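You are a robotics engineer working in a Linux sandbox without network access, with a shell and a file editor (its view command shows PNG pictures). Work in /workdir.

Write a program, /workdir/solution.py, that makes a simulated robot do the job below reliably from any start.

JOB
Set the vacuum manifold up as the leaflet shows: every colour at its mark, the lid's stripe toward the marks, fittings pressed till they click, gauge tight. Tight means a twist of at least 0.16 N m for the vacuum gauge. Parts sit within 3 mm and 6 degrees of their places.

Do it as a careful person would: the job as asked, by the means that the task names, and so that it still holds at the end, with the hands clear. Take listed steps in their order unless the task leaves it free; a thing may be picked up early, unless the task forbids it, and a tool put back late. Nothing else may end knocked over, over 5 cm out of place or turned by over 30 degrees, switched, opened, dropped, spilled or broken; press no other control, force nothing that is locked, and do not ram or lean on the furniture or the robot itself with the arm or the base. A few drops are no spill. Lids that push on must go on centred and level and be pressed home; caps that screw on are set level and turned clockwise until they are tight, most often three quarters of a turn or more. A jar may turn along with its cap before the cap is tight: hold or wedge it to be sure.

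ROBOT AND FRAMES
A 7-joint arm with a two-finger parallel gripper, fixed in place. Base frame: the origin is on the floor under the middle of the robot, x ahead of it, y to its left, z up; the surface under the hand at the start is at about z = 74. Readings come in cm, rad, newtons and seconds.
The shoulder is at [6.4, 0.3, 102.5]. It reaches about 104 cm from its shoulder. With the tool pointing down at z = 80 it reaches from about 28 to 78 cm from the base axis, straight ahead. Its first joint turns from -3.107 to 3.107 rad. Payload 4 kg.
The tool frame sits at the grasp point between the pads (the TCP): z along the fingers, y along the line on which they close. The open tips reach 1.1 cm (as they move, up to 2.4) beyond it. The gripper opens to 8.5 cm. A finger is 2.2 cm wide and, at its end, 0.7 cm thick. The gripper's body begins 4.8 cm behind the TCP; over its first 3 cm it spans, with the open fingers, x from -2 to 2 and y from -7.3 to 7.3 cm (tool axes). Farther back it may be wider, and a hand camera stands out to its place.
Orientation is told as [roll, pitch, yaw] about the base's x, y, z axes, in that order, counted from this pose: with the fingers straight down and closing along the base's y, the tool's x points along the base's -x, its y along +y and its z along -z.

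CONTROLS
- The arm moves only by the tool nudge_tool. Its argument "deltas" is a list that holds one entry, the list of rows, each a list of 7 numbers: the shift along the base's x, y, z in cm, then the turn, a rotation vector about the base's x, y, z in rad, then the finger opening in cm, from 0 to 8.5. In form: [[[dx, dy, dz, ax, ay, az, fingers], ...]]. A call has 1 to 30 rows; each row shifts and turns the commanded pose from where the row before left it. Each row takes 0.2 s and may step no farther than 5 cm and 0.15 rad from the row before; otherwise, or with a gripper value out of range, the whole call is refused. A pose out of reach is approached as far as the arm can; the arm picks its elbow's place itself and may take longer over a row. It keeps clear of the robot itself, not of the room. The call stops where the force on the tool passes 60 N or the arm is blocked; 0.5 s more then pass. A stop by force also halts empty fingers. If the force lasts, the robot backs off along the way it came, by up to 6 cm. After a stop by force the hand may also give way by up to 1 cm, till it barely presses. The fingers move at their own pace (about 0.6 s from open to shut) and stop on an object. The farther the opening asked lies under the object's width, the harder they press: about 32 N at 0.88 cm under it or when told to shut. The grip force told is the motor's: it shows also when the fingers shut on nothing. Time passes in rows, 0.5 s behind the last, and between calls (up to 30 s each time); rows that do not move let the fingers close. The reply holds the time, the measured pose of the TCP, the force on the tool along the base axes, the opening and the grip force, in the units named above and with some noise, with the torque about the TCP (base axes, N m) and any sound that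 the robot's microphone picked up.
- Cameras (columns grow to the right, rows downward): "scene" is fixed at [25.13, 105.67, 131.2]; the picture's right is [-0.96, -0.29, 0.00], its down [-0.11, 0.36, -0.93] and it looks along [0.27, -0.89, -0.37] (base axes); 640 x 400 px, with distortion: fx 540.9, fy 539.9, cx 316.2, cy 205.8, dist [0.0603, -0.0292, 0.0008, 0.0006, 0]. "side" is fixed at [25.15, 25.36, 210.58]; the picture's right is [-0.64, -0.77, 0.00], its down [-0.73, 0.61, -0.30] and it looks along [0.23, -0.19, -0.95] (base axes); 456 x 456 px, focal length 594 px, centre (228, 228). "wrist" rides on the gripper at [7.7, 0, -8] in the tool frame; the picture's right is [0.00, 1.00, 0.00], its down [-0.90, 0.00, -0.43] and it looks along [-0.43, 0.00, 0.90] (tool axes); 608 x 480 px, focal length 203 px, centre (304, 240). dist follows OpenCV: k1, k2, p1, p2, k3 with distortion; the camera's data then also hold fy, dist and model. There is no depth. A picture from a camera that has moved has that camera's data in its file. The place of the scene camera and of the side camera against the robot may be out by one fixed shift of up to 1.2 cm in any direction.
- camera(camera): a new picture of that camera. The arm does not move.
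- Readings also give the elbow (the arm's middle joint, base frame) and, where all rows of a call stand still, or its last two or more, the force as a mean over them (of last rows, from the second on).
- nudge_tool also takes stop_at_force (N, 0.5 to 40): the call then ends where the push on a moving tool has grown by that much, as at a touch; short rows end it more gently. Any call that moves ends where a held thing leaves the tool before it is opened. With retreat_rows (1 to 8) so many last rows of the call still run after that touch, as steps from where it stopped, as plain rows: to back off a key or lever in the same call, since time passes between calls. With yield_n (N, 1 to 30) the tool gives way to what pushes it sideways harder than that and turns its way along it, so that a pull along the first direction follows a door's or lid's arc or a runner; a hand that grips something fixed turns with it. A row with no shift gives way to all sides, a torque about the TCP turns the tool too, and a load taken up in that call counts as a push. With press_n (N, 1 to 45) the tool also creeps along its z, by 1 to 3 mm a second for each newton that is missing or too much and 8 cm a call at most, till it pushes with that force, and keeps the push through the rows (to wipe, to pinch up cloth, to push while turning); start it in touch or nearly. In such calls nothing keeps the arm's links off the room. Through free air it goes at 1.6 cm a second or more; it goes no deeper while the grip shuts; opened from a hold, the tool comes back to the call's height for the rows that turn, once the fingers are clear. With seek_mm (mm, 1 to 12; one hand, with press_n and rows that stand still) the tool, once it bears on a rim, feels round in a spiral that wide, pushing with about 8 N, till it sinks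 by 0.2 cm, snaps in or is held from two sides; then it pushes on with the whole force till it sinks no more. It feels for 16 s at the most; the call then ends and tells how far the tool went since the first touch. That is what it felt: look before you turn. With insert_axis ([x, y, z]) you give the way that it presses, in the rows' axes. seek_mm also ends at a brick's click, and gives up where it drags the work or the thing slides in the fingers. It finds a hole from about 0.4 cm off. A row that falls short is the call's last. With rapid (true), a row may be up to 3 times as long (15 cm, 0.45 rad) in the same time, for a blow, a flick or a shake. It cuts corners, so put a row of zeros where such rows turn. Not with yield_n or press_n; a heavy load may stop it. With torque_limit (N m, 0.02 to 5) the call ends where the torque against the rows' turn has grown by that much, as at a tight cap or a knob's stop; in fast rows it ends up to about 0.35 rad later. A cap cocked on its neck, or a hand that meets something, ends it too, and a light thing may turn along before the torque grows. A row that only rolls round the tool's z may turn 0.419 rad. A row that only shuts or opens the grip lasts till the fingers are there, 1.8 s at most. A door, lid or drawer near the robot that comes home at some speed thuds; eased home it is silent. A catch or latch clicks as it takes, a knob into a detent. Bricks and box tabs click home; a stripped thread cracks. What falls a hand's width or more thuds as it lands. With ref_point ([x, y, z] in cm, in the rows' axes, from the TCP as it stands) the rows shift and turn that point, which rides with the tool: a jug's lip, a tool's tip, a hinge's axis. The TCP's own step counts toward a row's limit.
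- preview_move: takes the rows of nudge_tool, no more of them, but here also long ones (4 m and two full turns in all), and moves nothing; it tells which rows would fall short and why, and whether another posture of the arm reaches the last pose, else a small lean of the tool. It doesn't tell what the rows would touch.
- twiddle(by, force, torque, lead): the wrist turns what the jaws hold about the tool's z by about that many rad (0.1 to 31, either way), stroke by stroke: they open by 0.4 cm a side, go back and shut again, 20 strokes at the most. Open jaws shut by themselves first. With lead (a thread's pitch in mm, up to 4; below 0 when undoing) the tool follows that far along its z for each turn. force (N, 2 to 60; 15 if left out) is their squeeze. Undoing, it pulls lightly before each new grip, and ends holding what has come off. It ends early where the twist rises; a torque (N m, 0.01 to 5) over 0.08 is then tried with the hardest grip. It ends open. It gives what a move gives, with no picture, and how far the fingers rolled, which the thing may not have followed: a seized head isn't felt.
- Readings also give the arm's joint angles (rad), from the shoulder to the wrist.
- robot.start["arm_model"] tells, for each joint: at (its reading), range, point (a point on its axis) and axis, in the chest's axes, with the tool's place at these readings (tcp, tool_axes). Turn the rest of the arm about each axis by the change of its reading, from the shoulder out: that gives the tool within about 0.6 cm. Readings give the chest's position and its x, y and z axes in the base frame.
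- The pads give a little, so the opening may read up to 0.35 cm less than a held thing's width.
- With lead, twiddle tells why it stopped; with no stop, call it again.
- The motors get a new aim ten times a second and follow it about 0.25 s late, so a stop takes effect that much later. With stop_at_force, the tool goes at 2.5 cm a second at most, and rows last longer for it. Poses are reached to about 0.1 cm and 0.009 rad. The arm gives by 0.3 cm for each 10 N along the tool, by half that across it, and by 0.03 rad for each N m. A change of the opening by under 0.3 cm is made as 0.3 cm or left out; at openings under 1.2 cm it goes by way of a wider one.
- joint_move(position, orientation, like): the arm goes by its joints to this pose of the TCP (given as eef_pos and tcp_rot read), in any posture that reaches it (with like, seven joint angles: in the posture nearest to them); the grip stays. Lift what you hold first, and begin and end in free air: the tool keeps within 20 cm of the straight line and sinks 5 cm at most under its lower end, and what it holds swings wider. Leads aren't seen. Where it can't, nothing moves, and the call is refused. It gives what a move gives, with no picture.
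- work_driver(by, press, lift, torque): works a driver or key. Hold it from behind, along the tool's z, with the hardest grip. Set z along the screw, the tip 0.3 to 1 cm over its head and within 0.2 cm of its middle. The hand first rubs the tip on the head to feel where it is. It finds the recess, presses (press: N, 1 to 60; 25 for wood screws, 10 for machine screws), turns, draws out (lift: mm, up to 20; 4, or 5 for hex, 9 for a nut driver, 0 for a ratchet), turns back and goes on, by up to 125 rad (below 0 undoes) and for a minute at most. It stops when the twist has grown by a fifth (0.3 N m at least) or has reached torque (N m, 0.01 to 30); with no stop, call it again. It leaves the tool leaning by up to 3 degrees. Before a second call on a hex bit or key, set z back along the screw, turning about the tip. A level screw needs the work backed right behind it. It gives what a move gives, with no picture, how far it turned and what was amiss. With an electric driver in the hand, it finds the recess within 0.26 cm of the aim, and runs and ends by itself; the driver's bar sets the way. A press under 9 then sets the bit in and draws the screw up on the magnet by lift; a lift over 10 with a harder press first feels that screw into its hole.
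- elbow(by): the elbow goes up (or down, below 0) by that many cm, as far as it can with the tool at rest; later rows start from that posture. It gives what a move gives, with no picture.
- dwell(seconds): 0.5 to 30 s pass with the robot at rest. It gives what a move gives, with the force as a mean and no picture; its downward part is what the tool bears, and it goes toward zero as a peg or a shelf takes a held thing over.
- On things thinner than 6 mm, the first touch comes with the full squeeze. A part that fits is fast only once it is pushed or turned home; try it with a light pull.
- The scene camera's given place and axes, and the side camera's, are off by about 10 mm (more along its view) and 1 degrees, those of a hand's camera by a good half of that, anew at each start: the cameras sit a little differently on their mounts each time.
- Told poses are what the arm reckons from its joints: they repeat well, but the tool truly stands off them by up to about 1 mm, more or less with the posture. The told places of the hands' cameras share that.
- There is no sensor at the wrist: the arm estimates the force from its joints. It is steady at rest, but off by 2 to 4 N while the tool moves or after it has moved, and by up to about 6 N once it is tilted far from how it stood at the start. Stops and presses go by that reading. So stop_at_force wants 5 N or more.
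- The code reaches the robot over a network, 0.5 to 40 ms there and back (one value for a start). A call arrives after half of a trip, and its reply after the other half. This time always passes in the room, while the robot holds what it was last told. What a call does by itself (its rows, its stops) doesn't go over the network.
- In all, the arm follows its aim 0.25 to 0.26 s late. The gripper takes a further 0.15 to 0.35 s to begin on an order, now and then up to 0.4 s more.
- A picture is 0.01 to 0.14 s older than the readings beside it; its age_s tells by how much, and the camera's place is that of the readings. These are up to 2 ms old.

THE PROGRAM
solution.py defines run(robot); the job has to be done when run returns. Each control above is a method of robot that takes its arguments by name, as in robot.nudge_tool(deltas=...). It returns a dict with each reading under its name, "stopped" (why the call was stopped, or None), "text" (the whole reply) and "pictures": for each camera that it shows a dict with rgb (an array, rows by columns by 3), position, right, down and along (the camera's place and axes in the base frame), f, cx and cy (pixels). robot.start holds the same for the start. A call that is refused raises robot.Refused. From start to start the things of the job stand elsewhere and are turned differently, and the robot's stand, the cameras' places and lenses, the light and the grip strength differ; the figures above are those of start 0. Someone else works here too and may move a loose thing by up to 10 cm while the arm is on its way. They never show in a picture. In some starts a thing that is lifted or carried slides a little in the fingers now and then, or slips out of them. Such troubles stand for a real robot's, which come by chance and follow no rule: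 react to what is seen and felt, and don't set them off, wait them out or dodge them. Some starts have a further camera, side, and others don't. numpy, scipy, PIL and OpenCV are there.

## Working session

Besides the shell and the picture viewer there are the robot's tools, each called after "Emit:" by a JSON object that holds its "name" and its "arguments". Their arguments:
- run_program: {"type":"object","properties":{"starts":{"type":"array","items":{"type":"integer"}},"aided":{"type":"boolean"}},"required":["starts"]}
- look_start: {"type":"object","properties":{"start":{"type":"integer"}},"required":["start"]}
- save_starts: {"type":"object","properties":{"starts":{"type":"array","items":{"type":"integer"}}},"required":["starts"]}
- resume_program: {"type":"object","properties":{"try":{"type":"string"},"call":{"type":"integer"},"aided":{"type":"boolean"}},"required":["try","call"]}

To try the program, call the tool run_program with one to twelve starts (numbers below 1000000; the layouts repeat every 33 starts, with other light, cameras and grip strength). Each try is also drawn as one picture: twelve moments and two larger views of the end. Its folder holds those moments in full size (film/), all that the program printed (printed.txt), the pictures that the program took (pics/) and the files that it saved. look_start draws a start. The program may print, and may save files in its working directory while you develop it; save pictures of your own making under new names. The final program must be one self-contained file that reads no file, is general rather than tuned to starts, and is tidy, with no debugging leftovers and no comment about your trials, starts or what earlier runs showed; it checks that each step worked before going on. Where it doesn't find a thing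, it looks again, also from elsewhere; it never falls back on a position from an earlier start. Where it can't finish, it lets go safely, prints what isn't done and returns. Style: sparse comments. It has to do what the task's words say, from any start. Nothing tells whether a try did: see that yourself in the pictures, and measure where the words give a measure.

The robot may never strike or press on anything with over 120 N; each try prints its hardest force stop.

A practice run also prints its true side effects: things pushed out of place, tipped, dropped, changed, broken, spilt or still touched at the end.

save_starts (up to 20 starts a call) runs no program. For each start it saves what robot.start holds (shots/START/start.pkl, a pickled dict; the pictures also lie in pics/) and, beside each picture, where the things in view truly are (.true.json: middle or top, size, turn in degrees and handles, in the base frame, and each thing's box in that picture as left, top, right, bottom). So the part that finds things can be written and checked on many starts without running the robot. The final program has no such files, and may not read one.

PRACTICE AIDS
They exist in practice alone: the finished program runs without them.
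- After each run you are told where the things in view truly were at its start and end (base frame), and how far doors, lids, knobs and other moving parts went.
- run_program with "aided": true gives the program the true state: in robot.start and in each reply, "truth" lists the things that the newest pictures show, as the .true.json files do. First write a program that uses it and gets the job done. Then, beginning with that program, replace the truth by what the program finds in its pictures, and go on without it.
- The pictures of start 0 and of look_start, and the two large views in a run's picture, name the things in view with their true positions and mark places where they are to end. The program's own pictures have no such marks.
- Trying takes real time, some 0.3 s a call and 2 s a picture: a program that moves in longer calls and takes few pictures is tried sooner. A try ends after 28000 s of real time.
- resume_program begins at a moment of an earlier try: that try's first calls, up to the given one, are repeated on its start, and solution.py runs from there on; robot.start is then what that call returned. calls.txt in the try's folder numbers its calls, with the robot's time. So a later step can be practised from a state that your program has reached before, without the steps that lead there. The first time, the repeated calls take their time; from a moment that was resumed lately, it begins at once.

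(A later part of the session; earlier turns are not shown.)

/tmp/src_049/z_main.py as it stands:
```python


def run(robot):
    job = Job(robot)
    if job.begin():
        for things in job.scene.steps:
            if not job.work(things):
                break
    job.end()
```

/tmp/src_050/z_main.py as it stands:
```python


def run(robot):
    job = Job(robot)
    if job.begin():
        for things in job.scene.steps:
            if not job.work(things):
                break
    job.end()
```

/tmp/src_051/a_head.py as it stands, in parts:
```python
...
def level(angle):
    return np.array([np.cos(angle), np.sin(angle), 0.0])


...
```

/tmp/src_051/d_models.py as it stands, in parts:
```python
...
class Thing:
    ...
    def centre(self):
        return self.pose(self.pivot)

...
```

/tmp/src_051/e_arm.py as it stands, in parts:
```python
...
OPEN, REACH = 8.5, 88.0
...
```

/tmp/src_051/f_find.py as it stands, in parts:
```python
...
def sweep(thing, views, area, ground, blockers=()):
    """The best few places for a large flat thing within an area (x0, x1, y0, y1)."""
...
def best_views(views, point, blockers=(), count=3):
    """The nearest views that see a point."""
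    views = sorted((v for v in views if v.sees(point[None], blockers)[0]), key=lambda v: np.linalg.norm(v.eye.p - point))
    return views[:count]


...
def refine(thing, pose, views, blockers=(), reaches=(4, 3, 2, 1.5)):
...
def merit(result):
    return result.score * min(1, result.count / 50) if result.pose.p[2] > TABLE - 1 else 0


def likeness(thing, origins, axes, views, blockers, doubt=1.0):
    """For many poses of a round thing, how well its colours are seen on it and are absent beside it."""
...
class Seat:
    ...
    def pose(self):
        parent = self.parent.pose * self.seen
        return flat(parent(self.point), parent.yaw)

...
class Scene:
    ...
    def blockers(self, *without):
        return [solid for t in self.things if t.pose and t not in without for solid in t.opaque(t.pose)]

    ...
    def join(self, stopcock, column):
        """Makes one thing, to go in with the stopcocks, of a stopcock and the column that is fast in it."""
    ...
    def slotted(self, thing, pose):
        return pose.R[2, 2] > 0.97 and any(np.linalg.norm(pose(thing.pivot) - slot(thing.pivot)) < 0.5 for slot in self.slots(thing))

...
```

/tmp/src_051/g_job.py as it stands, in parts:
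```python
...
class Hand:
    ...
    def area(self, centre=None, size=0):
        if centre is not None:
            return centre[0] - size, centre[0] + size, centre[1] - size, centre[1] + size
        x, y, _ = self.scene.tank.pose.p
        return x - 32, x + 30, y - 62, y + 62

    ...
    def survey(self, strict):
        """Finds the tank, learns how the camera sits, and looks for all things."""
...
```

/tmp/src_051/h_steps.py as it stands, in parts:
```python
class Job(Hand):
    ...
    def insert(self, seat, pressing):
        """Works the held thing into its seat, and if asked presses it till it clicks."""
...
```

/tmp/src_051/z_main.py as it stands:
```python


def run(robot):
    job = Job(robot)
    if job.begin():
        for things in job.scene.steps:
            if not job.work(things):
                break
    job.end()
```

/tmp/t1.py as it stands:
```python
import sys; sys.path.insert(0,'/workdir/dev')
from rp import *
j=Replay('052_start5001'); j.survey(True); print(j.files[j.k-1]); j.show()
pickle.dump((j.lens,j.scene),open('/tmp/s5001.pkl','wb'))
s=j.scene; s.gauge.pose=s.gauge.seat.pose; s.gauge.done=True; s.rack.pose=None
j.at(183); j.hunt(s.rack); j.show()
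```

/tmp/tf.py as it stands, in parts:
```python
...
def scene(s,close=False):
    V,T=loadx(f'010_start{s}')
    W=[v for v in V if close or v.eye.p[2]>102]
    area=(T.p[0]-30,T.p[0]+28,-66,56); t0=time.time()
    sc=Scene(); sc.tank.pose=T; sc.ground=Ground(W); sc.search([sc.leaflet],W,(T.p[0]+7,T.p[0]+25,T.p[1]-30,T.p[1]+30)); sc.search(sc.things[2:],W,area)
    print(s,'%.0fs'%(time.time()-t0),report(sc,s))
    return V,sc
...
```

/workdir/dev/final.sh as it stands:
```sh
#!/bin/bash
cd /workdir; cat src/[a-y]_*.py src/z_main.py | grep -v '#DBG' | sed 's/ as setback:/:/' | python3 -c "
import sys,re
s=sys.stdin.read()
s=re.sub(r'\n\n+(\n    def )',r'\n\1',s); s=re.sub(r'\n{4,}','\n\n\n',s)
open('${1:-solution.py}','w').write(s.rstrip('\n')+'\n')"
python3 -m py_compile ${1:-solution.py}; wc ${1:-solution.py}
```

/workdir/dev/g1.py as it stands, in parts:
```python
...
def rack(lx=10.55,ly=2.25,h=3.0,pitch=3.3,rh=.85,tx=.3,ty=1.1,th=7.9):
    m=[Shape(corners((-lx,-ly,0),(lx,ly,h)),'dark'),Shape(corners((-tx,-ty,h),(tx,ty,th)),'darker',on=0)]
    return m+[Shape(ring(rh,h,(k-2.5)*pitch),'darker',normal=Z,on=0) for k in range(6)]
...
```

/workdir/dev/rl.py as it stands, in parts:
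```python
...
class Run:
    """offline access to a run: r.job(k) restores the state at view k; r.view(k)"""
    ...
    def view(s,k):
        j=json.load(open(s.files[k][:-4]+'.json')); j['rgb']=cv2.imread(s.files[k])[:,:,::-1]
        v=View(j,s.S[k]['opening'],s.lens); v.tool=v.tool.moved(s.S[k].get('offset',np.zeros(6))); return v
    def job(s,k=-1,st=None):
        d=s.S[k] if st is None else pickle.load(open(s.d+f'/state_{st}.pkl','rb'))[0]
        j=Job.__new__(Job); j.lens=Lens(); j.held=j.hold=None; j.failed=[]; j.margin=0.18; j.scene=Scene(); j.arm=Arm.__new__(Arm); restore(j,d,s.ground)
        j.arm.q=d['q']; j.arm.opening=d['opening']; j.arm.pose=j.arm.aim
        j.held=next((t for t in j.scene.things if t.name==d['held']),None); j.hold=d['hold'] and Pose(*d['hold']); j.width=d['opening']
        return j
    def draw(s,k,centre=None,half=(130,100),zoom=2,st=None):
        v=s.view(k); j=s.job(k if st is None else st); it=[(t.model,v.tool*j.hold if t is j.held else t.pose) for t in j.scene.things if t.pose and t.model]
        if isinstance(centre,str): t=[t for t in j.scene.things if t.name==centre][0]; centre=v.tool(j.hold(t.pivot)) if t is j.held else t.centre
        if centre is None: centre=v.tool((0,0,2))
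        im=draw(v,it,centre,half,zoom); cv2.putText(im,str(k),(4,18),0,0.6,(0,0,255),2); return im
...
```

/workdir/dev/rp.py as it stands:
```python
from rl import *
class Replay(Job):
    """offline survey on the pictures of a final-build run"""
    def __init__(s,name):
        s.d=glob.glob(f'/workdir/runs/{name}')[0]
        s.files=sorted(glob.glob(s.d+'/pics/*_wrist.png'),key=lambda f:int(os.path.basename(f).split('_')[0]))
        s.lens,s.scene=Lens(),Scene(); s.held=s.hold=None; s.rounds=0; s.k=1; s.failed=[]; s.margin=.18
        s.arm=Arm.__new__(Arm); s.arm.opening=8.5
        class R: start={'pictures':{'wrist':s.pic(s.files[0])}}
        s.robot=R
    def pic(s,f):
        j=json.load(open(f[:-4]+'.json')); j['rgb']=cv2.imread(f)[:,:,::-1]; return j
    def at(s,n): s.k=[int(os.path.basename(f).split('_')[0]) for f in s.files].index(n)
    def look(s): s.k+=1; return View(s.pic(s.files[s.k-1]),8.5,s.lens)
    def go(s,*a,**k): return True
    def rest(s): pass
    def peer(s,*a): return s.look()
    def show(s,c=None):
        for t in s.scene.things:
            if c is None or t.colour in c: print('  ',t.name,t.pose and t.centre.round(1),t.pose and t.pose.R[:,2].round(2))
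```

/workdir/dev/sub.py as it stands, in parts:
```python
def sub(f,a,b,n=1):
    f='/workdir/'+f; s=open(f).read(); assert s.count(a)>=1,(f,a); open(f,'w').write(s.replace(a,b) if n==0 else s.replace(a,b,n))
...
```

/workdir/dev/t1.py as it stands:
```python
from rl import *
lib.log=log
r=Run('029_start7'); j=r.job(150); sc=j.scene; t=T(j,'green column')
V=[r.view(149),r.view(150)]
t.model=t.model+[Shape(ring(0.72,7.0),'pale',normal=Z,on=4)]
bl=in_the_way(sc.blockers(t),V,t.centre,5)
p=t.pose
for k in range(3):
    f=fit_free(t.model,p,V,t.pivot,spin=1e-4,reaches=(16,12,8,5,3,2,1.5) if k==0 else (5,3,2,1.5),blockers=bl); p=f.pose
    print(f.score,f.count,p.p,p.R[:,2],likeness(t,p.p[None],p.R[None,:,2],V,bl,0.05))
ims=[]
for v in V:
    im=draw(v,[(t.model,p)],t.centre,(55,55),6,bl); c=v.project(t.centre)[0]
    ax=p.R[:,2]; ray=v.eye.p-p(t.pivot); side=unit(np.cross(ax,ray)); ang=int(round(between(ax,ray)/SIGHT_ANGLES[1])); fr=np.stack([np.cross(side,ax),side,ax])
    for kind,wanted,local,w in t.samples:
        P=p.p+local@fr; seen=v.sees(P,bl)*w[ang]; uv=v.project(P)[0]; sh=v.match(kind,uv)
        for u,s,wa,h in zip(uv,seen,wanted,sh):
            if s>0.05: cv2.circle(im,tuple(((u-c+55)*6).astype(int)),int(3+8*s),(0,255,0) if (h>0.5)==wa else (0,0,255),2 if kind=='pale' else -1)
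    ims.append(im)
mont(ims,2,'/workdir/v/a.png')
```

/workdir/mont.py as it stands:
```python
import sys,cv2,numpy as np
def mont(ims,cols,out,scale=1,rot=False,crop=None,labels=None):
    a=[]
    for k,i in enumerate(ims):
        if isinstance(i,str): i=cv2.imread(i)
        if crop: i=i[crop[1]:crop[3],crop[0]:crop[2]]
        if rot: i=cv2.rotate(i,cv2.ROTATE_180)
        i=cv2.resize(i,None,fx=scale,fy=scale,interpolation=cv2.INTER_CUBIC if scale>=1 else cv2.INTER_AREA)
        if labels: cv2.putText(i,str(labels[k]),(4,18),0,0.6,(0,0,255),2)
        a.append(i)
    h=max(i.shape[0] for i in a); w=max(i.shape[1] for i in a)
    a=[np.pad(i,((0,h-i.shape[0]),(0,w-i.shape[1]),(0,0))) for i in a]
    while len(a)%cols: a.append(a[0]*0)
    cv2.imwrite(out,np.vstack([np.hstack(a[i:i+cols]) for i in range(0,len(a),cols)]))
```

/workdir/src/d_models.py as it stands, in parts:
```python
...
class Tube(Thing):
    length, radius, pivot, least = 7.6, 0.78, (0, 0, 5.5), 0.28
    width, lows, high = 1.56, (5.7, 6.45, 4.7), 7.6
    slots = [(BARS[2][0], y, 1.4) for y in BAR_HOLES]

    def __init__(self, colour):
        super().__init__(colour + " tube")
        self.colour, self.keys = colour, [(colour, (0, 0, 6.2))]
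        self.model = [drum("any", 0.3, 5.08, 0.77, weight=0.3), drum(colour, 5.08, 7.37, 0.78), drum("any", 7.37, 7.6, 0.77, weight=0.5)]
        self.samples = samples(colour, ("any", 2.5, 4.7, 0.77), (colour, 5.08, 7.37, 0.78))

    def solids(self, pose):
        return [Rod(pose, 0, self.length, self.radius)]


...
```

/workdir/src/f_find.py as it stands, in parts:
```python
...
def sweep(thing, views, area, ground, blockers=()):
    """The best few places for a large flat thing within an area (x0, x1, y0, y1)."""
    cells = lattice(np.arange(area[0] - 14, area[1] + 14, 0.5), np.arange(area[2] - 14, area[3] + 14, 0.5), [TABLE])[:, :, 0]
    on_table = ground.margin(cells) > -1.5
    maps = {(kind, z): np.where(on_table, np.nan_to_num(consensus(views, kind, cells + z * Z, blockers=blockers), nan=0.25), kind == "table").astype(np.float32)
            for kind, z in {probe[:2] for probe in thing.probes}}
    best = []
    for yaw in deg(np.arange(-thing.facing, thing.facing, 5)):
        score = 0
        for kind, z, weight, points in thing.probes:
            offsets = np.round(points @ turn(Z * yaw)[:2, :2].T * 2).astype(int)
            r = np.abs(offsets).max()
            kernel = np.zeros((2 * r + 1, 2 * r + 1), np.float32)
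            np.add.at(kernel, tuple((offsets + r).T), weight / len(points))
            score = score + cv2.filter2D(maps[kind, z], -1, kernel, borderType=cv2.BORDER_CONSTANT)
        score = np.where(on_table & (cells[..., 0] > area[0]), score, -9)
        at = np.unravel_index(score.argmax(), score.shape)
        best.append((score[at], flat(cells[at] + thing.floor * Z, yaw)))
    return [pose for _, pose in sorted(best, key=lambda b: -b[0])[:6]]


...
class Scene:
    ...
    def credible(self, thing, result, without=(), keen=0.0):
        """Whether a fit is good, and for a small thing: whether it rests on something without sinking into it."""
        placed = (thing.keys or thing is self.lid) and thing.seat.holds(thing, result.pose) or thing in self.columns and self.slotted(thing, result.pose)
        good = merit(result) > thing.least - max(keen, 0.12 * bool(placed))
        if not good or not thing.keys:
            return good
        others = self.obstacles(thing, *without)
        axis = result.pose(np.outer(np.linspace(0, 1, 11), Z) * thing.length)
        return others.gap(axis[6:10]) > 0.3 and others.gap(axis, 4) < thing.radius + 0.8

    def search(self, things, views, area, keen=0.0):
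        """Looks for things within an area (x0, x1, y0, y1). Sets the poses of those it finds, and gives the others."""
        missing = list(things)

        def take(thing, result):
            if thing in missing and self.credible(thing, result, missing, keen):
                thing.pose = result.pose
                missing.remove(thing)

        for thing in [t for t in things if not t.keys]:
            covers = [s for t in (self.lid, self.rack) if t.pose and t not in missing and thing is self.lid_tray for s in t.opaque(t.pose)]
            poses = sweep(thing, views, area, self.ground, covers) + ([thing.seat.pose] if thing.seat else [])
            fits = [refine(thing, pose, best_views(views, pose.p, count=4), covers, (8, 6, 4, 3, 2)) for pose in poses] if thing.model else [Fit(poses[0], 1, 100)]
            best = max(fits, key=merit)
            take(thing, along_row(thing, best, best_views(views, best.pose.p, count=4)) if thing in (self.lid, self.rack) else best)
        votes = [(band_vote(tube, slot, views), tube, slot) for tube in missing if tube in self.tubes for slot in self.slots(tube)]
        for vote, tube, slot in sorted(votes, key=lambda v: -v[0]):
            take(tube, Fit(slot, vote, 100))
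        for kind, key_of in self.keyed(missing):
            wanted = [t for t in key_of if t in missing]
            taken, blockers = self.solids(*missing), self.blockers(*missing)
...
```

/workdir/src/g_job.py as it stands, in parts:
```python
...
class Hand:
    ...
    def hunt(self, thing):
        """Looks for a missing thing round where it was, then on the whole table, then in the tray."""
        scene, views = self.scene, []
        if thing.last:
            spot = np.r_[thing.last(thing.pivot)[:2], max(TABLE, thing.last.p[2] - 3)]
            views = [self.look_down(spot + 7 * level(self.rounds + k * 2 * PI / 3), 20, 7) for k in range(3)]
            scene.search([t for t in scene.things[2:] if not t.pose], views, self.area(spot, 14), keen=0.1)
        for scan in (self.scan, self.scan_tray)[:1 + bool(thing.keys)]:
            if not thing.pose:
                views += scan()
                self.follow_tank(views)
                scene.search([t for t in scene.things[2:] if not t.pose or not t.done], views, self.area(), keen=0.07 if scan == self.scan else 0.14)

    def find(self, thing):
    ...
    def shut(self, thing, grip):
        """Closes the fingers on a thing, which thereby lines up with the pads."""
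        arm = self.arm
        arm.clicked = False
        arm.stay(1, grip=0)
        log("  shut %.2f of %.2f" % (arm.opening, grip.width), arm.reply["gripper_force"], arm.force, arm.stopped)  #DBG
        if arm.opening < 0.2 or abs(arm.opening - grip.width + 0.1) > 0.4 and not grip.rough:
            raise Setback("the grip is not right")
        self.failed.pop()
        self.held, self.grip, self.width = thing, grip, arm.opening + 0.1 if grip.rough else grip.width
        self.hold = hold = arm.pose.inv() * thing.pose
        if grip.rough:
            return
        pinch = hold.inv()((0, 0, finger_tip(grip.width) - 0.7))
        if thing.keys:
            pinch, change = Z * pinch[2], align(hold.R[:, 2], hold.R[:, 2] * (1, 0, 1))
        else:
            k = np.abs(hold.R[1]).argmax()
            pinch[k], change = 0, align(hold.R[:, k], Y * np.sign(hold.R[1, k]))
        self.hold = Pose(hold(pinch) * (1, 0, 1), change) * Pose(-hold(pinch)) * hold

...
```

```bash
cd /workdir/dev; cat > /tmp/t4.py <<'E'
import sys; sys.path.insert(0,'/workdir/dev')
from rl import *
rng=np.random.default_rng(0); good=[];bad=[]
for name,k in [('050_start234',222),('050_start239',16),('050_start240',213),('048_start200',74),('046_start65',16),('046_start49',16),('046_start47',142),('046_start62',137),('048_start213',18),('049_start224',25),('036_start89',20),('036_start89',88),('035_start45',28)]:
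    try:
        r=Run(name); j=r.job(k); s=j.scene; V=[r.view(i) for i in range(k,k+5)]
    except Exception as e: print(name,'err',e); continue
    row=[]
    for t in s.things[6:]:
        if t.pose and not t.done:
            bl=s.blockers(t)
            def L(p):
                bv=best_views(V,p(t.pivot),bl)
                return likeness(t,p.p[None],p.R[None,:,2],bv,bl,0.05)[0] if bv else np.nan
            l=L(t.pose); good.append(l); b=[L(t.pose+rng.uniform(2,10)*level(rng.uniform(0,7))) for _ in range(8)]; bad+=b
            row.append('%s%s %.2f'%(t.name[0],t.name.split()[-1][0].upper(),l))
    print(name,k,' '.join(row))
good,bad=np.array(good),np.array(bad)
print(np.isnan(good).mean(),np.nanpercentile(good,[2,5,10,25,50]),np.nanpercentile(bad,[25,50,75,90,95,98]))
E
python3 /tmp/t4.py; grep -n "class Thing" -A24 ../src/d_models.py; grep -n "class Pair" -A16 ../src/d_models.py
```

```text
050_start234 222 
050_start239 16 rT 0.99 yT 0.98 gT 0.88 bT 0.94 pT 0.90 rC 0.92 yC 0.90 gC 0.88 bC 0.89 pC 0.92 rS 0.88 yS 0.91 gS 0.87 bS 0.86 pS 0.88 pP 0.80
050_start240 213 
048_start200 74 rC 0.91 yC 0.81 gC 0.86 bC 0.82 pC 0.87 rS 0.90 yS 0.82 gS 0.88 bS 0.91 pS 0.86 pP 0.93
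046_start65 16 rT 0.99 yT 0.98 gT 0.85 bT 0.99 pT 0.89 rC 0.92 yC 0.95 gC 0.84 bC 0.84 pC 0.87 rS 0.89 yS 0.89 gS 0.88 bS 0.91 pS 0.88 pP 0.94
046_start49 16 rT 0.99 yT 0.98 gT 0.73 bT 0.92 pT 0.81 rC 0.81 yC 0.90 gC 0.82 bC 0.80 pC 0.88 rS 0.85 yS 0.87 gS 0.86 bS 0.85 pS 0.80 pP 0.73
046_start47 142 rC 0.87 yC 0.86 gC 0.82 bC 0.89 pC 0.61
046_start62 137 rC 0.93 yC 0.93 gC 0.83 bC 0.85 pC 0.89
048_start213 18 rT 0.96 yT 0.96 gT 0.75 bT 0.87 pT 0.79 rC 0.86 yC 0.89 gC 0.88 bC 0.90 pC 0.84 rS 0.86 yS 0.85 gS 0.64 bS 0.87 pS 0.90 pP 0.86
049_start224 25 rT 0.97 yT 0.97 gT 0.82 bT 0.83 pT 0.83 rC 0.91 yC 0.93 gC 0.89 bC 0.85 pC 0.91 rS 0.88 yS 0.86 gS 0.92 bS 0.87 pS 0.85 pP 0.81
036_start89 20 rT 0.92 yT 0.92 gT 0.73 bT 0.79 pT 0.78 rC 0.82 yC 0.94 gC 0.59 bC 0.83 pC 0.88 rS 0.87 yS 0.89 gS 0.87 bS 0.73 pS 0.95 pP 0.75
036_start89 88 rC 0.85 yC 0.92 gC 0.55 bC 0.90 pC 0.88 rS 0.87 yS 0.81 gS 0.89 bS 0.84 pS 0.96 pP 0.74
035_start45 28 rT 0.92 yT 0.90 gT 0.71 bT 0.81 pT 0.75 rC 0.96 yC 0.91 gC 0.88 bC 0.89 pC 0.97 rS 0.94 yS 0.86 gS 0.83 bS 0.88 pS 0.85 pP 0.66
0.0 [0.64 0.73 0.78 0.83 0.88] [0.53 0.56 0.58 0.61 0.63 0.66]
127:class Thing:
128-    """Something on the table: its picture model, its solid body, and how it can rest."""
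129-
130-    length, radius, pivot, keys = 0.0, 0.0, (0, 0, 0), ()
131-    colour, spin, least, sure, pitches, facing = None, 1e-4, 0.33, 0.2, (90, 0, -20, 20), 180
132-    slope = 0.0  # of the axis, when it lies on a level floor
133-
134-    def __init__(self, name):
135-        self.name, self.pose, self.seat, self.done, self.was_done = name, None, None, False, False
136-        self.last = None  # where it was before it went missing
137-
138-    def rides_on(self, other):
139-        return self is other or self.done and self.seat.parent.rides_on(other)
140-
141-    def stays(self, pose):
142-        return bool(self.pose) and np.linalg.norm(pose(self.pivot) - self.centre) < 1
143-
144-    def plumb(self, pose):
145-        """The nearest pose in which the thing stands upright."""
146-        return Pose(pose(self.pivot), align(pose.R[:, 2], Z) @ pose.R) * Pose(-np.array(self.pivot))
147-
148-    def laid(self, pose, floor):
149-        """The nearest pose in which a round thing lies on a level floor."""
150-        axis = unit(level(heading(pose.R[:, 2])) + self.slope * Z)
151-        middle = np.r_[pose(self.pivot)[:2], floor + self.radius + 3 * self.slope]
246:class Pair(Column):
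247-    """A column with its stopcock fast on its tip; the wing points along x."""
248-
249-    below = Pose((0, 0, LUER - Stopcock.length))
250-
251-    def __init__(self, stopcock):
252-        super().__init__(stopcock.colour)
253-        self.name, self.stopcock = stopcock.name + " and column", stopcock
254-        self.model += [Shape(self.below(shape.points), shape.kind) for shape in stopcock.model[:3]]
255-
256-    def solids(self, pose):
257-        return super().solids(pose) + self.stopcock.solids(pose * self.below)
258-
259-    def top_grips(self):
260-        return [grip for grip in super().top_grips() if grip.pose.R[0, 0] > 0.85]
261-
262-
```

```bash
cd /workdir/dev; cat sub.py | head -20; python3 - <<'E'
from sub import *
sub(D,'''    slope = 0.0  # of the axis, when it lies on a level floor
''','''    slope = 0.0  # of the axis, when it lies on a level floor
    racked = False  # whether it is looked for in the holes of its tray alone
''')
sub(D,'''    length, radius, pivot, least = 7.6, 0.78, (0, 0, 5.5), 0.28
''','''    length, radius, pivot, least, racked = 7.6, 0.78, (0, 0, 5.5), 0.28, True
''')
sub(F,'''        good = merit(result) > thing.least - max(keen, 0.12 * bool(placed))
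''','''        good = merit(result) > thing.least - max(keen, 0.12 * bool(placed)) and (not thing.racked or self.slotted(thing, result.pose))
''')
sub(F,'''    def search(self, things, views, area, keen=0.0):
''','''    def in_doubt(self, thing, views, colour):
        """Whether to look for a thing anew: the views speak against its place, or can tell it from a missing thing of that colour."""
        if not (thing.pose and thing.keys):
            return True
        blockers = self.blockers(thing)
        near = best_views(views, thing.centre, blockers)
        unlike = bool(near) and likeness(thing, thing.pose.p[None], thing.pose.R[None, :, 2], near, blockers, 0.05)[0] < 0.7
        return unlike or len(near) > 1 and thing.colour == colour

    def search(self, things, views, area, keen=0.0):
''')
sub(G,'''                scene.search([t for t in scene.things[2:] if not t.pose or not t.done], views, self.area(), keen=0.07 if scan == self.scan else 0.14)
''','''                wanted = [t for t in scene.things[2:] if not t.pose or not t.done and scene.in_doubt(t, views, thing.colour)]
                scene.search(wanted, views, self.area(), keen=0.07 if scan == self.scan else 0.14)
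        if not thing.pose:
            thing.racked = False
''')
sub(G,'''        self.failed.pop()
''','''        self.failed.pop()
        thing.racked = False
''')
E
python3 /tmp/t1.py 2>&1 | grep -v FITS | cut -c1-200; cat sv.py; cat reg.sh
```

```text
def sub(f,a,b,n=1):
    f='/workdir/'+f; s=open(f).read(); assert s.count(a)>=1,(f,a); open(f,'w').write(s.replace(a,b) if n==0 else s.replace(a,b,n))
def between_(f,a,b,new):
    f='/workdir/'+f; s=open(f).read(); i=s.index(a); j=s.index(b,i) if b else len(s); open(f,'w').write(s[:i]+new+s[j:])
A,B,C,D,E,F,G,H=['src/'+n+'.py' for n in 'a_head b_const c_vision d_models e_arm f_find g_job h_steps'.split()]
/workdir/runs/052_start5001/pics/043_wrist.png
   tank [64.9  3.1 74. ] [-0.  0.  1.]
   leaflet [76.9 -3.4 74. ] [0. 0. 1.]
   parts tray [50.7 30.4 74. ] [0. 0. 1.]
   lid [ 57.1 -32.5  76.9] [-0.  0.  1.]
   rack [ 76.1 -31.4  76.3] [ 0.07 -0.    1.  ]
   lid tray [ 57.1 -32.5  74. ] [-0. -0.  1.]
   gauge [ 45.9 -34.9  78. ] [-0. -0.  1.]
   red tube [66.8 34.6 80.9] [0. 0. 1.]
   yellow tube [66.7 22.  80.9] [0. 0. 1.]
   green tube [66.7 30.4 80.9] [0. 0. 1.]
   blue tube [66.8 38.8 80.9] [0. 0. 1.]
   purple tube [66.7 26.2 80.9] [0. 0. 1.]
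   red column [43.7 34.1 75.3] [-0.71  0.68 -0.18]
   yellow column [61.4 28.2 75.9] [-0.06  1.    0.04]
   green column [53.6 28.8 75.9] [ 0.22 -0.97  0.04]
   blue column [55.4 37.3 75.9] [ 0.12 -0.99  0.04]
   purple column [43.8 27.2 75.5] [ 0.78 -0.58  0.24]
   red stopcock [40.9 26.1 74.6] [-0.28  0.96  0.  ]
   yellow stopcock [53.2 34.2 75.7] [ 0.76  0.65 -0.  ]
   green stopcock [44.3 24.4 74.9] [ 0.87 -0.    0.49]
   blue stopcock [56.  23.4 75.7] [ 0.11 -0.99 -0.  ]
   purple stopcock [43.6 37.2 74.6] [ 0.08  1.   -0.  ]
   plug [ 42.8 -16.6  74.6] [ 0.99  0.14 -0.  ]
   tank [64.9  3.1 74. ] [-0.  0.  1.]
   leaflet [76.9 -3.4 74. ] [0. 0. 1.]
   parts tray [50.8 30.4 74. ] [ 0. -0.  1.]
   lid [ 57.  -32.4  76.9] [ 0. -0.  1.]
   rack [50.3 -8.2 75.5] [-0. -0.  1.]
   lid tray [ 57.1 -32.5  74. ] [-0. -0.  1.]
   gauge [ 66.1 -12.8  83.4] [0. 0. 1.]
   red tube [66.8 34.6 80.9] [0. 0. 1.]
   yellow tube [66.7 22.  80.9] [0. 0. 1.]
   green tube [66.7 30.4 80.9] [0. 0. 1.]
   blue tube [66.8 38.8 80.9] [0. 0. 1.]
   purple tube [66.7 26.2 80.9] [0. 0. 1.]
   red column [43.7 34.1 75.3] [-0.71  0.68 -0.18]
   yellow column [61.4 28.2 75.9] [-0.06  1.    0.04]
   green column [53.6 28.8 75.9] [ 0.22 -0.97  0.04]
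   blue column [55.4 37.3 75.9] [ 0.12 -0.99  0.04]
   purple column [43.8 27.2 75.5] [ 0.78 -0.58  0.24]
   red stopcock [40.9 26.1 74.6] [-0.28  0.96  0.  ]
   yellow stopcock [53.2 34.2 75.7] [ 0.76  0.65 -0.  ]
   green stopcock [44.3 24.4 74.9] [ 0.87 -0.    0.49]
   blue stopcock [56.  23.4 75.7] [ 0.11 -0.99 -0.  ]
   purple stopcock [43.6 37.2 74.6] [ 0.08  1.   -0.  ]
   plug [ 42.8 -16.6  74.6] [ 0.99  0.14 -0.  ]
from rl import *
from tf import report
import time,resource,lib
def survey(run,extra=()):
    r=Run(run); n=[k for k,d in enumerate(r.S) if d['calls']<=min(int(f.split('_')[-1][:-4]) for f in glob.glob(r.d+'/state_*.pkl'))]
    vs=[r.view(k) for k in n]; j=r.job(n[-1]); sc=j.scene
    for t in sc.things[2:]: t.pose=None
    if r.lens.burnt: sc.ground=Ground(vs); sc.search([sc.leaflet],vs,(sc.tank.pose.p[0]+7,sc.tank.pose.p[0]+25,-30,30)); print("burnt",r.lens.table,sc.leaflet.pose.p)
    t0=time.time(); sc.search(sc.things[2:],vs,j.area(),keen=0.08)
    print(run,'%.0fs'%(time.time()-t0),report(sc,int(run.split('start')[1])),resource.getrusage(0).ru_maxrss//1024,'MB')
    return r,j,vs
if __name__=='__main__':
    for a in sys.argv[1:]: survey(a)
#!/bin/bash
(python3 sv.py 026_start{4,5,7,9} > /tmp/r1.txt 2>&1) & 
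python3 tf.py c 0 2 12 15 22 25 28 31 > /tmp/r2.txt 2>&1; wait; cat /tmp/r1.txt /tmp/r2.txt | cut -c1-200
```

```bash
cd /workdir/dev; cat > /tmp/t5.py <<'E'
import sys; sys.path.insert(0,'/workdir/dev')
from rl import *
import lib,time
lib.log=lambda *a:None
for name,k in [('050_start234',222),('050_start239',16),('050_start240',213),('048_start200',74),('046_start65',16),('046_start65',30),('046_start49',16),('046_start47',142),('046_start62',137),('048_start213',18),('036_start89',20),('036_start89',88),('035_start45',28),('035_start45',174),('035_start58',175),('036_start46',138),('036_start46',197),('040_start103',72)]:
    r=Run(name); j=r.job(k); s=j.scene; V=[r.view(i) for i in range(k,k+5)]; after=r.job(min(k+5,len(r.S)-1)).scene
    before={t.name:t.pose and t.centre for t in s.things}
    miss=[t for t in s.things[2:] if not t.pose]
    if not miss: print(name,k,'none missing'); continue
    for t in s.tubes: t.racked=bool(t.pose) and s.slotted(t,t.pose)
    t0=time.time(); wanted=[t for t in s.things[2:] if not t.pose or not t.done and s.in_doubt(t,V,miss[0].colour)]
    s.search(wanted,V,j.area(),keen=0.07)
    print(name,k,'%.0fs'%(time.time()-t0),[t.name for t in wanted if t.keys])
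    for t,u in zip(s.things,after.things):
        b=before[t.name]; n=t.pose and t.centre; o=u.pose and u.centre
        df=lambda a,b: (a is None)!=(b is None) or a is not None and np.linalg.norm(a-b)>0.6
        if df(b,n) or df(b,o): print('    ',t.name,'before',b,'old',o,'new',n)
E
time python3 /tmp/t5.py 2>&1 | cut -c1-200
```

```text
050_start234 222 5s ['red column']
     red column before None old [46.45 31.23 74.87] new [46.45 31.23 74.87]
050_start239 16 9s ['gauge']
     gauge before None old [ 44.15 -41.86  77.28] new [ 44.15 -41.86  77.28]
050_start240 213 4s ['blue column']
048_start200 74 4s []
     lid before None old [ 54.87 -23.97  76.92] new [ 54.87 -23.97  76.92]
046_start65 16 8s ['gauge']
     rack before [ 80.36 -48.23  76.25] old [ 65.08 -81.6   76.27] new [ 65.08 -81.6   76.27]
     blue tube before [71.68 23.92 80.89] old [59.97 14.22 75.83] new [71.68 23.92 80.89]
046_start65 30 8s ['gauge']
     rack before [ 65.08 -81.6   76.27] old [ 80.36 -48.3   76.32] new [ 80.36 -48.3   76.32]
     gauge before None old [ 47.29 -54.27  76.78] new [ 47.29 -54.27  76.78]
046_start49 16 7s ['gauge']
     gauge before None old [ 48.75 -40.25  76.9 ] new [ 48.75 -40.25  76.9 ]
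046_start47 142 6s ['yellow column', 'purple column', 'yellow stopcock']
046_start62 137 5s ['purple column', 'purple stopcock']
048_start213 18 9s ['gauge', 'green stopcock']
     rack before [ 87.54 -49.75  76.7 ] old [ 59.87 -82.09  76.41] new [ 59.87 -82.09  76.41]
     green stopcock before [60.66 23.95 77.15] old [70.93 20.43 79.78] new [60.66 23.95 77.15]
036_start89 20 8s ['gauge', 'green column']
     gauge before None old [ 59.76 -34.51  77.24] new [ 59.75 -34.51  77.24]
     blue stopcock before [59.4  23.96 76.55] old [59.24 24.33 75.66] new [59.4  23.96 76.55]
036_start89 88 6s ['green column']
     lid before None old [ 65.43 -41.15  76.93] new [ 65.47 -41.21  76.92]
035_start45 28 7s ['plug']
     rack before None old [ 69.06 -45.19  76.51] new [ 69.06 -45.19  76.51]
035_start45 174 5s ['blue column', 'yellow stopcock', 'blue stopcock']
     blue stopcock before None old None new [ 59.74 -11.96  87.25]
035_start58 175 4s ['purple stopcock']
     purple stopcock before None old None new [66.07  6.33 87.22]
036_start46 138 5s ['green column', 'green stopcock']
     green stopcock before None old [54.47 18.96 75.66] new [54.46 18.96 75.66]
036_start46 197 4s ['blue column']
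     blue column before None old [55.18 42.4  74.87] new [55.18 42.4  74.87]
040_start103 72 5s []
     lid before None old [ 55.15 -30.93  77.94] new [ 55.22 -31.55  76.93]
real	1m54.097s
user	1m57.668s
sys	0m0.675s
```

```bash
cd /workdir/dev; cat > /tmp/t6.py <<'E'
import sys; sys.path.insert(0,'/workdir/dev')
from rl import *
import lib,time
lib.log=lambda *a:None
ims=[]
for name,k in [('046_start65',16),('048_start213',18),('048_start213',32),('050_start239',16),('046_start49',16),('036_start89',20),('049_start224',25)]:
    r=Run(name); j=r.job(k); s=j.scene; V=[r.view(i) for i in range(k,k+5)]; t=s.rack
    poses=sweep(t,V,j.area(),s.ground)+([t.pose] if t.pose else [])
    fits=[refine(t,p,best_views(V,p.p,count=4),[],(8,6,4,3,2)) for p in poses]
    print(name,k,[(f.pose.p[:2].round().astype(int).tolist(),'%.2f'%merit(f),f.count) for f in fits], t.pose and len(best_views(V,t.pose.p)))
    if k in(16,18) and len(ims)<2: ims.append(draw(V[4],[(t.model,f.pose) for f in (fits[-1],max(fits,key=merit))],None,(300,230),1))
mont(ims,2,'/workdir/v/a.png')
E
python3 /tmp/t6.py; grep -n "REACH" ../src/*.py | cut -c1-170
```

```text
046_start65 16 [([65, -81], '0.20', 337), ([65, -81], '0.19', 337), ([65, -81], '0.21', 332), ([65, -81], '0.21', 332), ([66, -81], '0.19', 331), ([65, -81], '0.19', 331), ([80, -48], '0.83', 145)] 1
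048_start213 18 [([60, -81], '0.30', 288), ([60, -81], '0.28', 287), ([60, -81], '0.24', 297), ([60, -81], '0.24', 297), ([60, -81], '0.29', 289), ([60, -81], '0.29', 289), ([88, -50], '0.76', 291)] 2
048_start213 32 [([87, -50], '0.75', 572), ([87, -50], '0.75', 572), ([87, -50], '0.75', 572), ([87, -50], '0.75', 572), ([87, -50], '0.75', 572), ([87, -50], '0.75', 572), ([60, -81], '0.03', 309)] 1
050_start239 16 [([66, -41], '0.79', 547), ([66, -41], '0.79', 548), ([66, -41], '0.79', 547), ([66, -41], '0.79', 548), ([66, -41], '0.79', 547), ([66, -41], '0.79', 548), ([66, -41], '0.79', 548)] 2
046_start49 16 [([77, -41], '0.82', 203), ([77, -41], '0.82', 203), ([77, -41], '0.82', 203), ([77, -41], '0.82', 203), ([77, -41], '0.82', 203), ([77, -41], '0.82', 203), ([77, -41], '0.82', 203)] 1
036_start89 20 [([81, -41], '0.66', 572), ([81, -41], '0.66', 571), ([81, -41], '0.66', 572), ([81, -41], '0.67', 572), ([78, -40], '0.41', 638), ([78, -40], '0.41', 637), ([81, -41], '0.67', 571)] 3
049_start224 25 [([71, -50], '0.49', 577), ([73, -53], '0.75', 509), ([73, -53], '0.75', 510), ([71, -50], '0.49', 577), ([72, -51], '0.22', 551), ([72, -51], '0.21', 552)] None
../src/e_arm.py:7:OPEN, REACH = 8.5, 88.0
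../src/f_find.py:131:    points = points[(ground.margin(points) > -1.5) & (np.hypot(points[:, 0], points[:, 1]) < REACH)]
```

View /workdir/v/a.png

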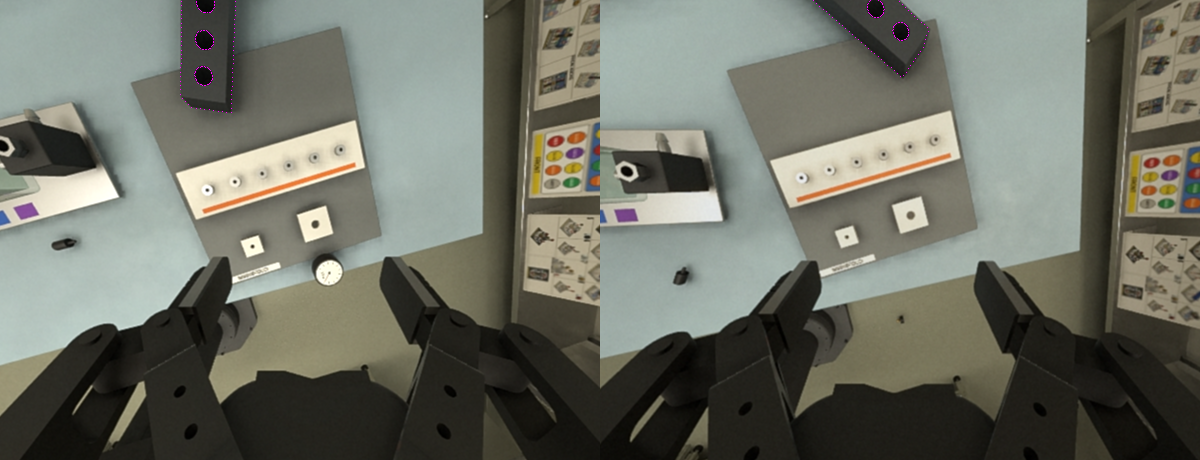

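```bash
cd /workdir/dev; python3 - <<'E'
from sub import *
sub(F,'''    return [pose for _, pose in sorted(best, key=lambda b: -b[0])[:6]]
''','''    poses = [pose for _, pose in sorted(best, key=lambda b: -b[0])]
    return poses[:6] + [pose for pose in poses[6:] if np.linalg.norm(pose.p - poses[0].p) > 20][:3]
''')
sub(F,'''            poses = sweep(thing, views, area, self.ground, covers) + ([thing.seat.pose] if thing.seat else [])
''','''            poses = sweep(thing, views, area, self.ground, covers) + [pose for pose in (thing.pose, thing.seat and thing.seat.pose) if pose]
''')
E
sed -i 's/; t=s.rack/; t=s.rack; t.pose=None/' /tmp/t6.py; python3 /tmp/t6.py | cut -c1-330
```

```text
046_start65 16 [([65, -81], '0.20', 337), ([65, -81], '0.19', 337), ([65, -81], '0.21', 332), ([65, -81], '0.21', 332), ([66, -81], '0.19', 331), ([65, -81], '0.19', 331), ([74, -46], '0.24', 472), ([74, -46], '0.24', 473), ([74, -46], '0.24', 481)] None
048_start213 18 [([60, -81], '0.30', 288), ([60, -81], '0.28', 287), ([60, -81], '0.24', 297), ([60, -81], '0.24', 297), ([60, -81], '0.29', 289), ([60, -81], '0.29', 289), ([86, -48], '0.18', 383), ([85, -48], '0.18', 378), ([86, -50], '0.09', 363)] None
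048_start213 32 [([87, -50], '0.75', 572), ([87, -50], '0.75', 572), ([87, -50], '0.75', 572), ([87, -50], '0.75', 572), ([87, -50], '0.75', 572), ([87, -50], '0.75', 572), ([103, 40], '0.19', 226), ([103, 40], '0.19', 226), ([104, 40], '0.20', 217)] None
050_start239 16 [([66, -41], '0.79', 547), ([66, -41], '0.79', 548), ([66, -41], '0.79', 547), ([66, -41], '0.79', 548), ([66, -41], '0.79', 547), ([66, -41], '0.79', 548), ([65, -75], '0.14', 281), ([65, -75], '0.14', 280)] None
046_start49 16 [([77, -41], '0.82', 203), ([77, -41], '0.82', 203), ([77, -41], '0.82', 203), ([77, -41], '0.82', 203), ([77, -41], '0.82', 203), ([77, -41], '0.82', 203)] None
036_start89 20 [([81, -41], '0.66', 572), ([81, -41], '0.66', 571), ([81, -41], '0.66', 572), ([81, -41], '0.67', 572), ([78, -40], '0.41', 638), ([78, -40], '0.41', 637), ([89, 44], '0.18', 310), ([89, 44], '0.18', 310)] None
049_start224 25 [([71, -50], '0.49', 577), ([73, -53], '0.75', 509), ([73, -53], '0.75', 510), ([71, -50], '0.49', 577), ([72, -51], '0.22', 551), ([72, -51], '0.21', 552), ([89, 40], '0.18', 318), ([89, 40], '0.17', 320), ([89, 40], '0.17', 330)] None
```

```bash
cd /workdir/dev; python3 - <<'E'
from sub import *
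sub(F,'''    poses = [pose for _, pose in sorted(best, key=lambda b: -b[0])]
    return poses[:6] + [pose for pose in poses[6:] if np.linalg.norm(pose.p - poses[0].p) > 20][:3]
''','''    return [pose for _, pose in sorted(best, key=lambda b: -b[0])[:6]]
''')
sub(G,'''        if thing.last:
            spot =''','''        if thing.last and np.hypot(*thing.last.p[:2]) < REACH - 8:
            spot =''')
E
(python3 /tmp/t5.py > /tmp/o5.txt 2>&1 &) ; python3 sv.py 050_start234 050_start247 050_start251 049_start224 048_start220 049_start207 2>&1 | cut -c1-260; sleep 15; grep -v "^0" /tmp/o5.txt | cut -c1-150; diff -r /tmp/src_051 ../src
```

```text
Traceback (most recent call last):
  File "/workdir/dev/sv.py", line 13, in <module>
    for a in sys.argv[1:]: survey(a)
                           ~~~~~~^^^
  File "/workdir/dev/sv.py", line 10, in survey
    print(run,'%.0fs'%(time.time()-t0),report(sc,int(run.split('start')[1])),resource.getrusage(0).ru_maxrss//1024,'MB')
                                       ~~~~~~^^^^^^^^^^^^^^^^^^^^^^^^^^^^^^^
  File "/workdir/dev/tf.py", line 16, in report
    elif th.merit<.45: line.append('%s %.2f'%(short(th),th.merit))
         ^^^^^^^^
AttributeError: 'PartsTray' object has no attribute 'merit'
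diff -r /tmp/src_051/d_models.py ../src/d_models.py
132a133
>     racked = False  # whether it is looked for in the holes of its tray alone
264c265
<     length, radius, pivot, least = 7.6, 0.78, (0, 0, 5.5), 0.28
---
>     length, radius, pivot, least, racked = 7.6, 0.78, (0, 0, 5.5), 0.28, True
diff -r /tmp/src_051/f_find.py ../src/f_find.py
446c446
<         good = merit(result) > thing.least - max(keen, 0.12 * bool(placed))
---
>         good = merit(result) > thing.least - max(keen, 0.12 * bool(placed)) and (not thing.racked or self.slotted(thing, result.pose))
452a453,461
>     def in_doubt(self, thing, views, colour):
>         """Whether to look for a thing anew: the views speak against its place, or can tell it from a missing thing of that colour."""
>         if not (thing.pose and thing.keys):
>             return True
>         blockers = self.blockers(thing)
>         near = best_views(views, thing.centre, blockers)
>         unlike = bool(near) and likeness(thing, thing.pose.p[None], thing.pose.R[None, :, 2], near, blockers, 0.05)[0] < 0.7
>         return unlike or len(near) > 1 and thing.colour == colour
> 
464c473
<             poses = sweep(thing, views, area, self.ground, covers) + ([thing.seat.pose] if thing.seat else [])
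---
>             poses = sweep(thing, views, area, self.ground, covers) + [pose for pose in (thing.pose, thing.seat and thing.seat.pose) if pose]
diff -r /tmp/src_051/g_job.py ../src/g_job.py
246c246
<         if thing.last:
---
>         if thing.last and np.hypot(*thing.last.p[:2]) < REACH - 8:
254c254,257
<                 scene.search([t for t in scene.things[2:] if not t.pose or not t.done], views, self.area(), keen=0.07 if scan == self.scan else 0.14)
---
>                 wanted = [t for t in scene.things[2:] if not t.pose or not t.done and scene.in_doubt(t, views, thing.colour)]
>                 scene.search(wanted, views, self.area(), keen=0.07 if scan == self.scan else 0.14)
>         if not thing.pose:
>             thing.racked = False
388a392
>         thing.racked = False
```

```bash
cd /workdir/dev; cat > /tmp/t7.py <<'E'
import sys; sys.path.insert(0,'/workdir/dev')
from rp import *
import lib
lib.log=lambda *a:None
for n in sys.argv[1:]:
    j=Replay(n)
    try: j.survey(True)
    except Exception as e: print(n,repr(e)); continue
    s=j.scene
    print(n,'missing',[t.name for t in s.things if not t.pose],'tubes',[t.pose and t.centre[:2].round(1).tolist() for t in s.tubes],'rack',s.rack.pose and s.rack.pose.p.round(1),'lid',s.lid.pose and s.lid.pose.p.round(1),flush=True)
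E
(python3 /tmp/t7.py 051_start264 051_start270 051_start275 051_start281 > /tmp/o7.txt 2>&1 &) ; python3 /tmp/t7.py 052_start5006 052_start5007 052_start5010 052_start5012; sleep 20; cat /tmp/o7.txt; cut -c1-150 /tmp/o5.txt | grep -A3 '046_start65\|048_start213\|lid\|Error' | head -40
```

```text
052_start5006 missing ['gauge'] tubes [[71.6, 25.0], [71.7, 12.4], [71.7, 20.8], [71.6, 29.2], [71.7, 16.6]] rack [ 80.6 -40.8  74.8] lid [ 65.4 -41.   75.1]
052_start5007 Setback('the tank has been moved')
052_start5010 missing [] tubes [[71.7, 29.8], [71.7, 17.2], [71.7, 25.6], [71.7, 34.0], [71.7, 21.4]] rack [ 77.  -40.2  75.1] lid [ 68.  -40.4  75.1]
052_start5012 missing ['purple stopcock'] tubes [[56.6, 19.8], [56.1, 7.2], [56.5, 15.6], [56.8, 24.0], [56.3, 11.4]] rack [ 58.1 -46.2  75.1] lid [ 47.4 -47.4  75.1]
051_start264 missing [] tubes [[71.7, 24.6], [71.6, 12.0], [71.7, 20.4], [71.7, 28.8], [71.6, 16.2]] rack [ 71.7 -41.3  75.1] lid [ 63.7 -44.3  75.1]
051_start270 missing [] tubes [[66.7, 24.8], [66.8, 12.2], [66.8, 20.6], [66.7, 29.0], [66.8, 16.4]] rack [ 72.5 -38.3  75.1] lid [ 62.  -38.4  75.1]
051_start275 missing [] tubes [[71.6, 30.0], [71.7, 17.4], [71.6, 25.8], [71.6, 34.2], [71.7, 21.6]] rack [ 74.7 -39.5  75.1] lid [ 64.2 -34.4  75.1]
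     lid before None old [ 54.87 -23.97  76.92] new [ 54.87 -23.97  76.92]
046_start65 16 9s ['gauge']
     rack before [ 80.36 -48.23  76.25] old [ 65.08 -81.6   76.27] new [ 80.27 -48.31  76.31]
     gauge before None old None new [ 47.67 -53.81  76.3 ]
     blue tube before [71.68 23.92 80.89] old [59.97 14.22 75.83] new [71.68 23.92 80.89]
046_start65 30 7s ['gauge']
     rack before [ 65.08 -81.6   76.27] old [ 80.36 -48.3   76.32] new [ 80.36 -48.3   76.32]
     gauge before None old [ 47.29 -54.27  76.78] new [ 47.29 -54.27  76.78]
046_start49 16 7s ['gauge']
--
048_start213 18 17s ['gauge', 'green stopcock']
     rack before [ 87.54 -49.75  76.7 ] old [ 59.87 -82.09  76.41] new [ 87.84 -49.73  75.99]
     green stopcock before [60.66 23.95 77.15] old [70.93 20.43 79.78] new [60.66 23.95 77.15]
036_start89 20 16s ['gauge', 'green column']
--
     lid before None old [ 65.43 -41.15  76.93] new [ 65.47 -41.21  76.92]
035_start45 28 11s ['plug']
     rack before None old [ 69.06 -45.19  76.51] new [ 69.06 -45.19  76.51]
035_start45 174 11s ['blue column', 'yellow stopcock', 'blue stopcock']
--
     lid before None old [ 55.15 -30.93  77.94] new [ 55.22 -31.55  76.93]
```

```bash
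cd /workdir; dev/final.sh; python3 /tmp/unused.py solution.py; cp solution.py /tmp/final_053.py; cp -r src /tmp/src_053; pgrep -fa 't5.py|t7.py'
```

```text
  2622  17488 136595 solution.py
unused def run 2616
undefined set()
never loaded set()
attr never loaded set()
longest 172 9
```

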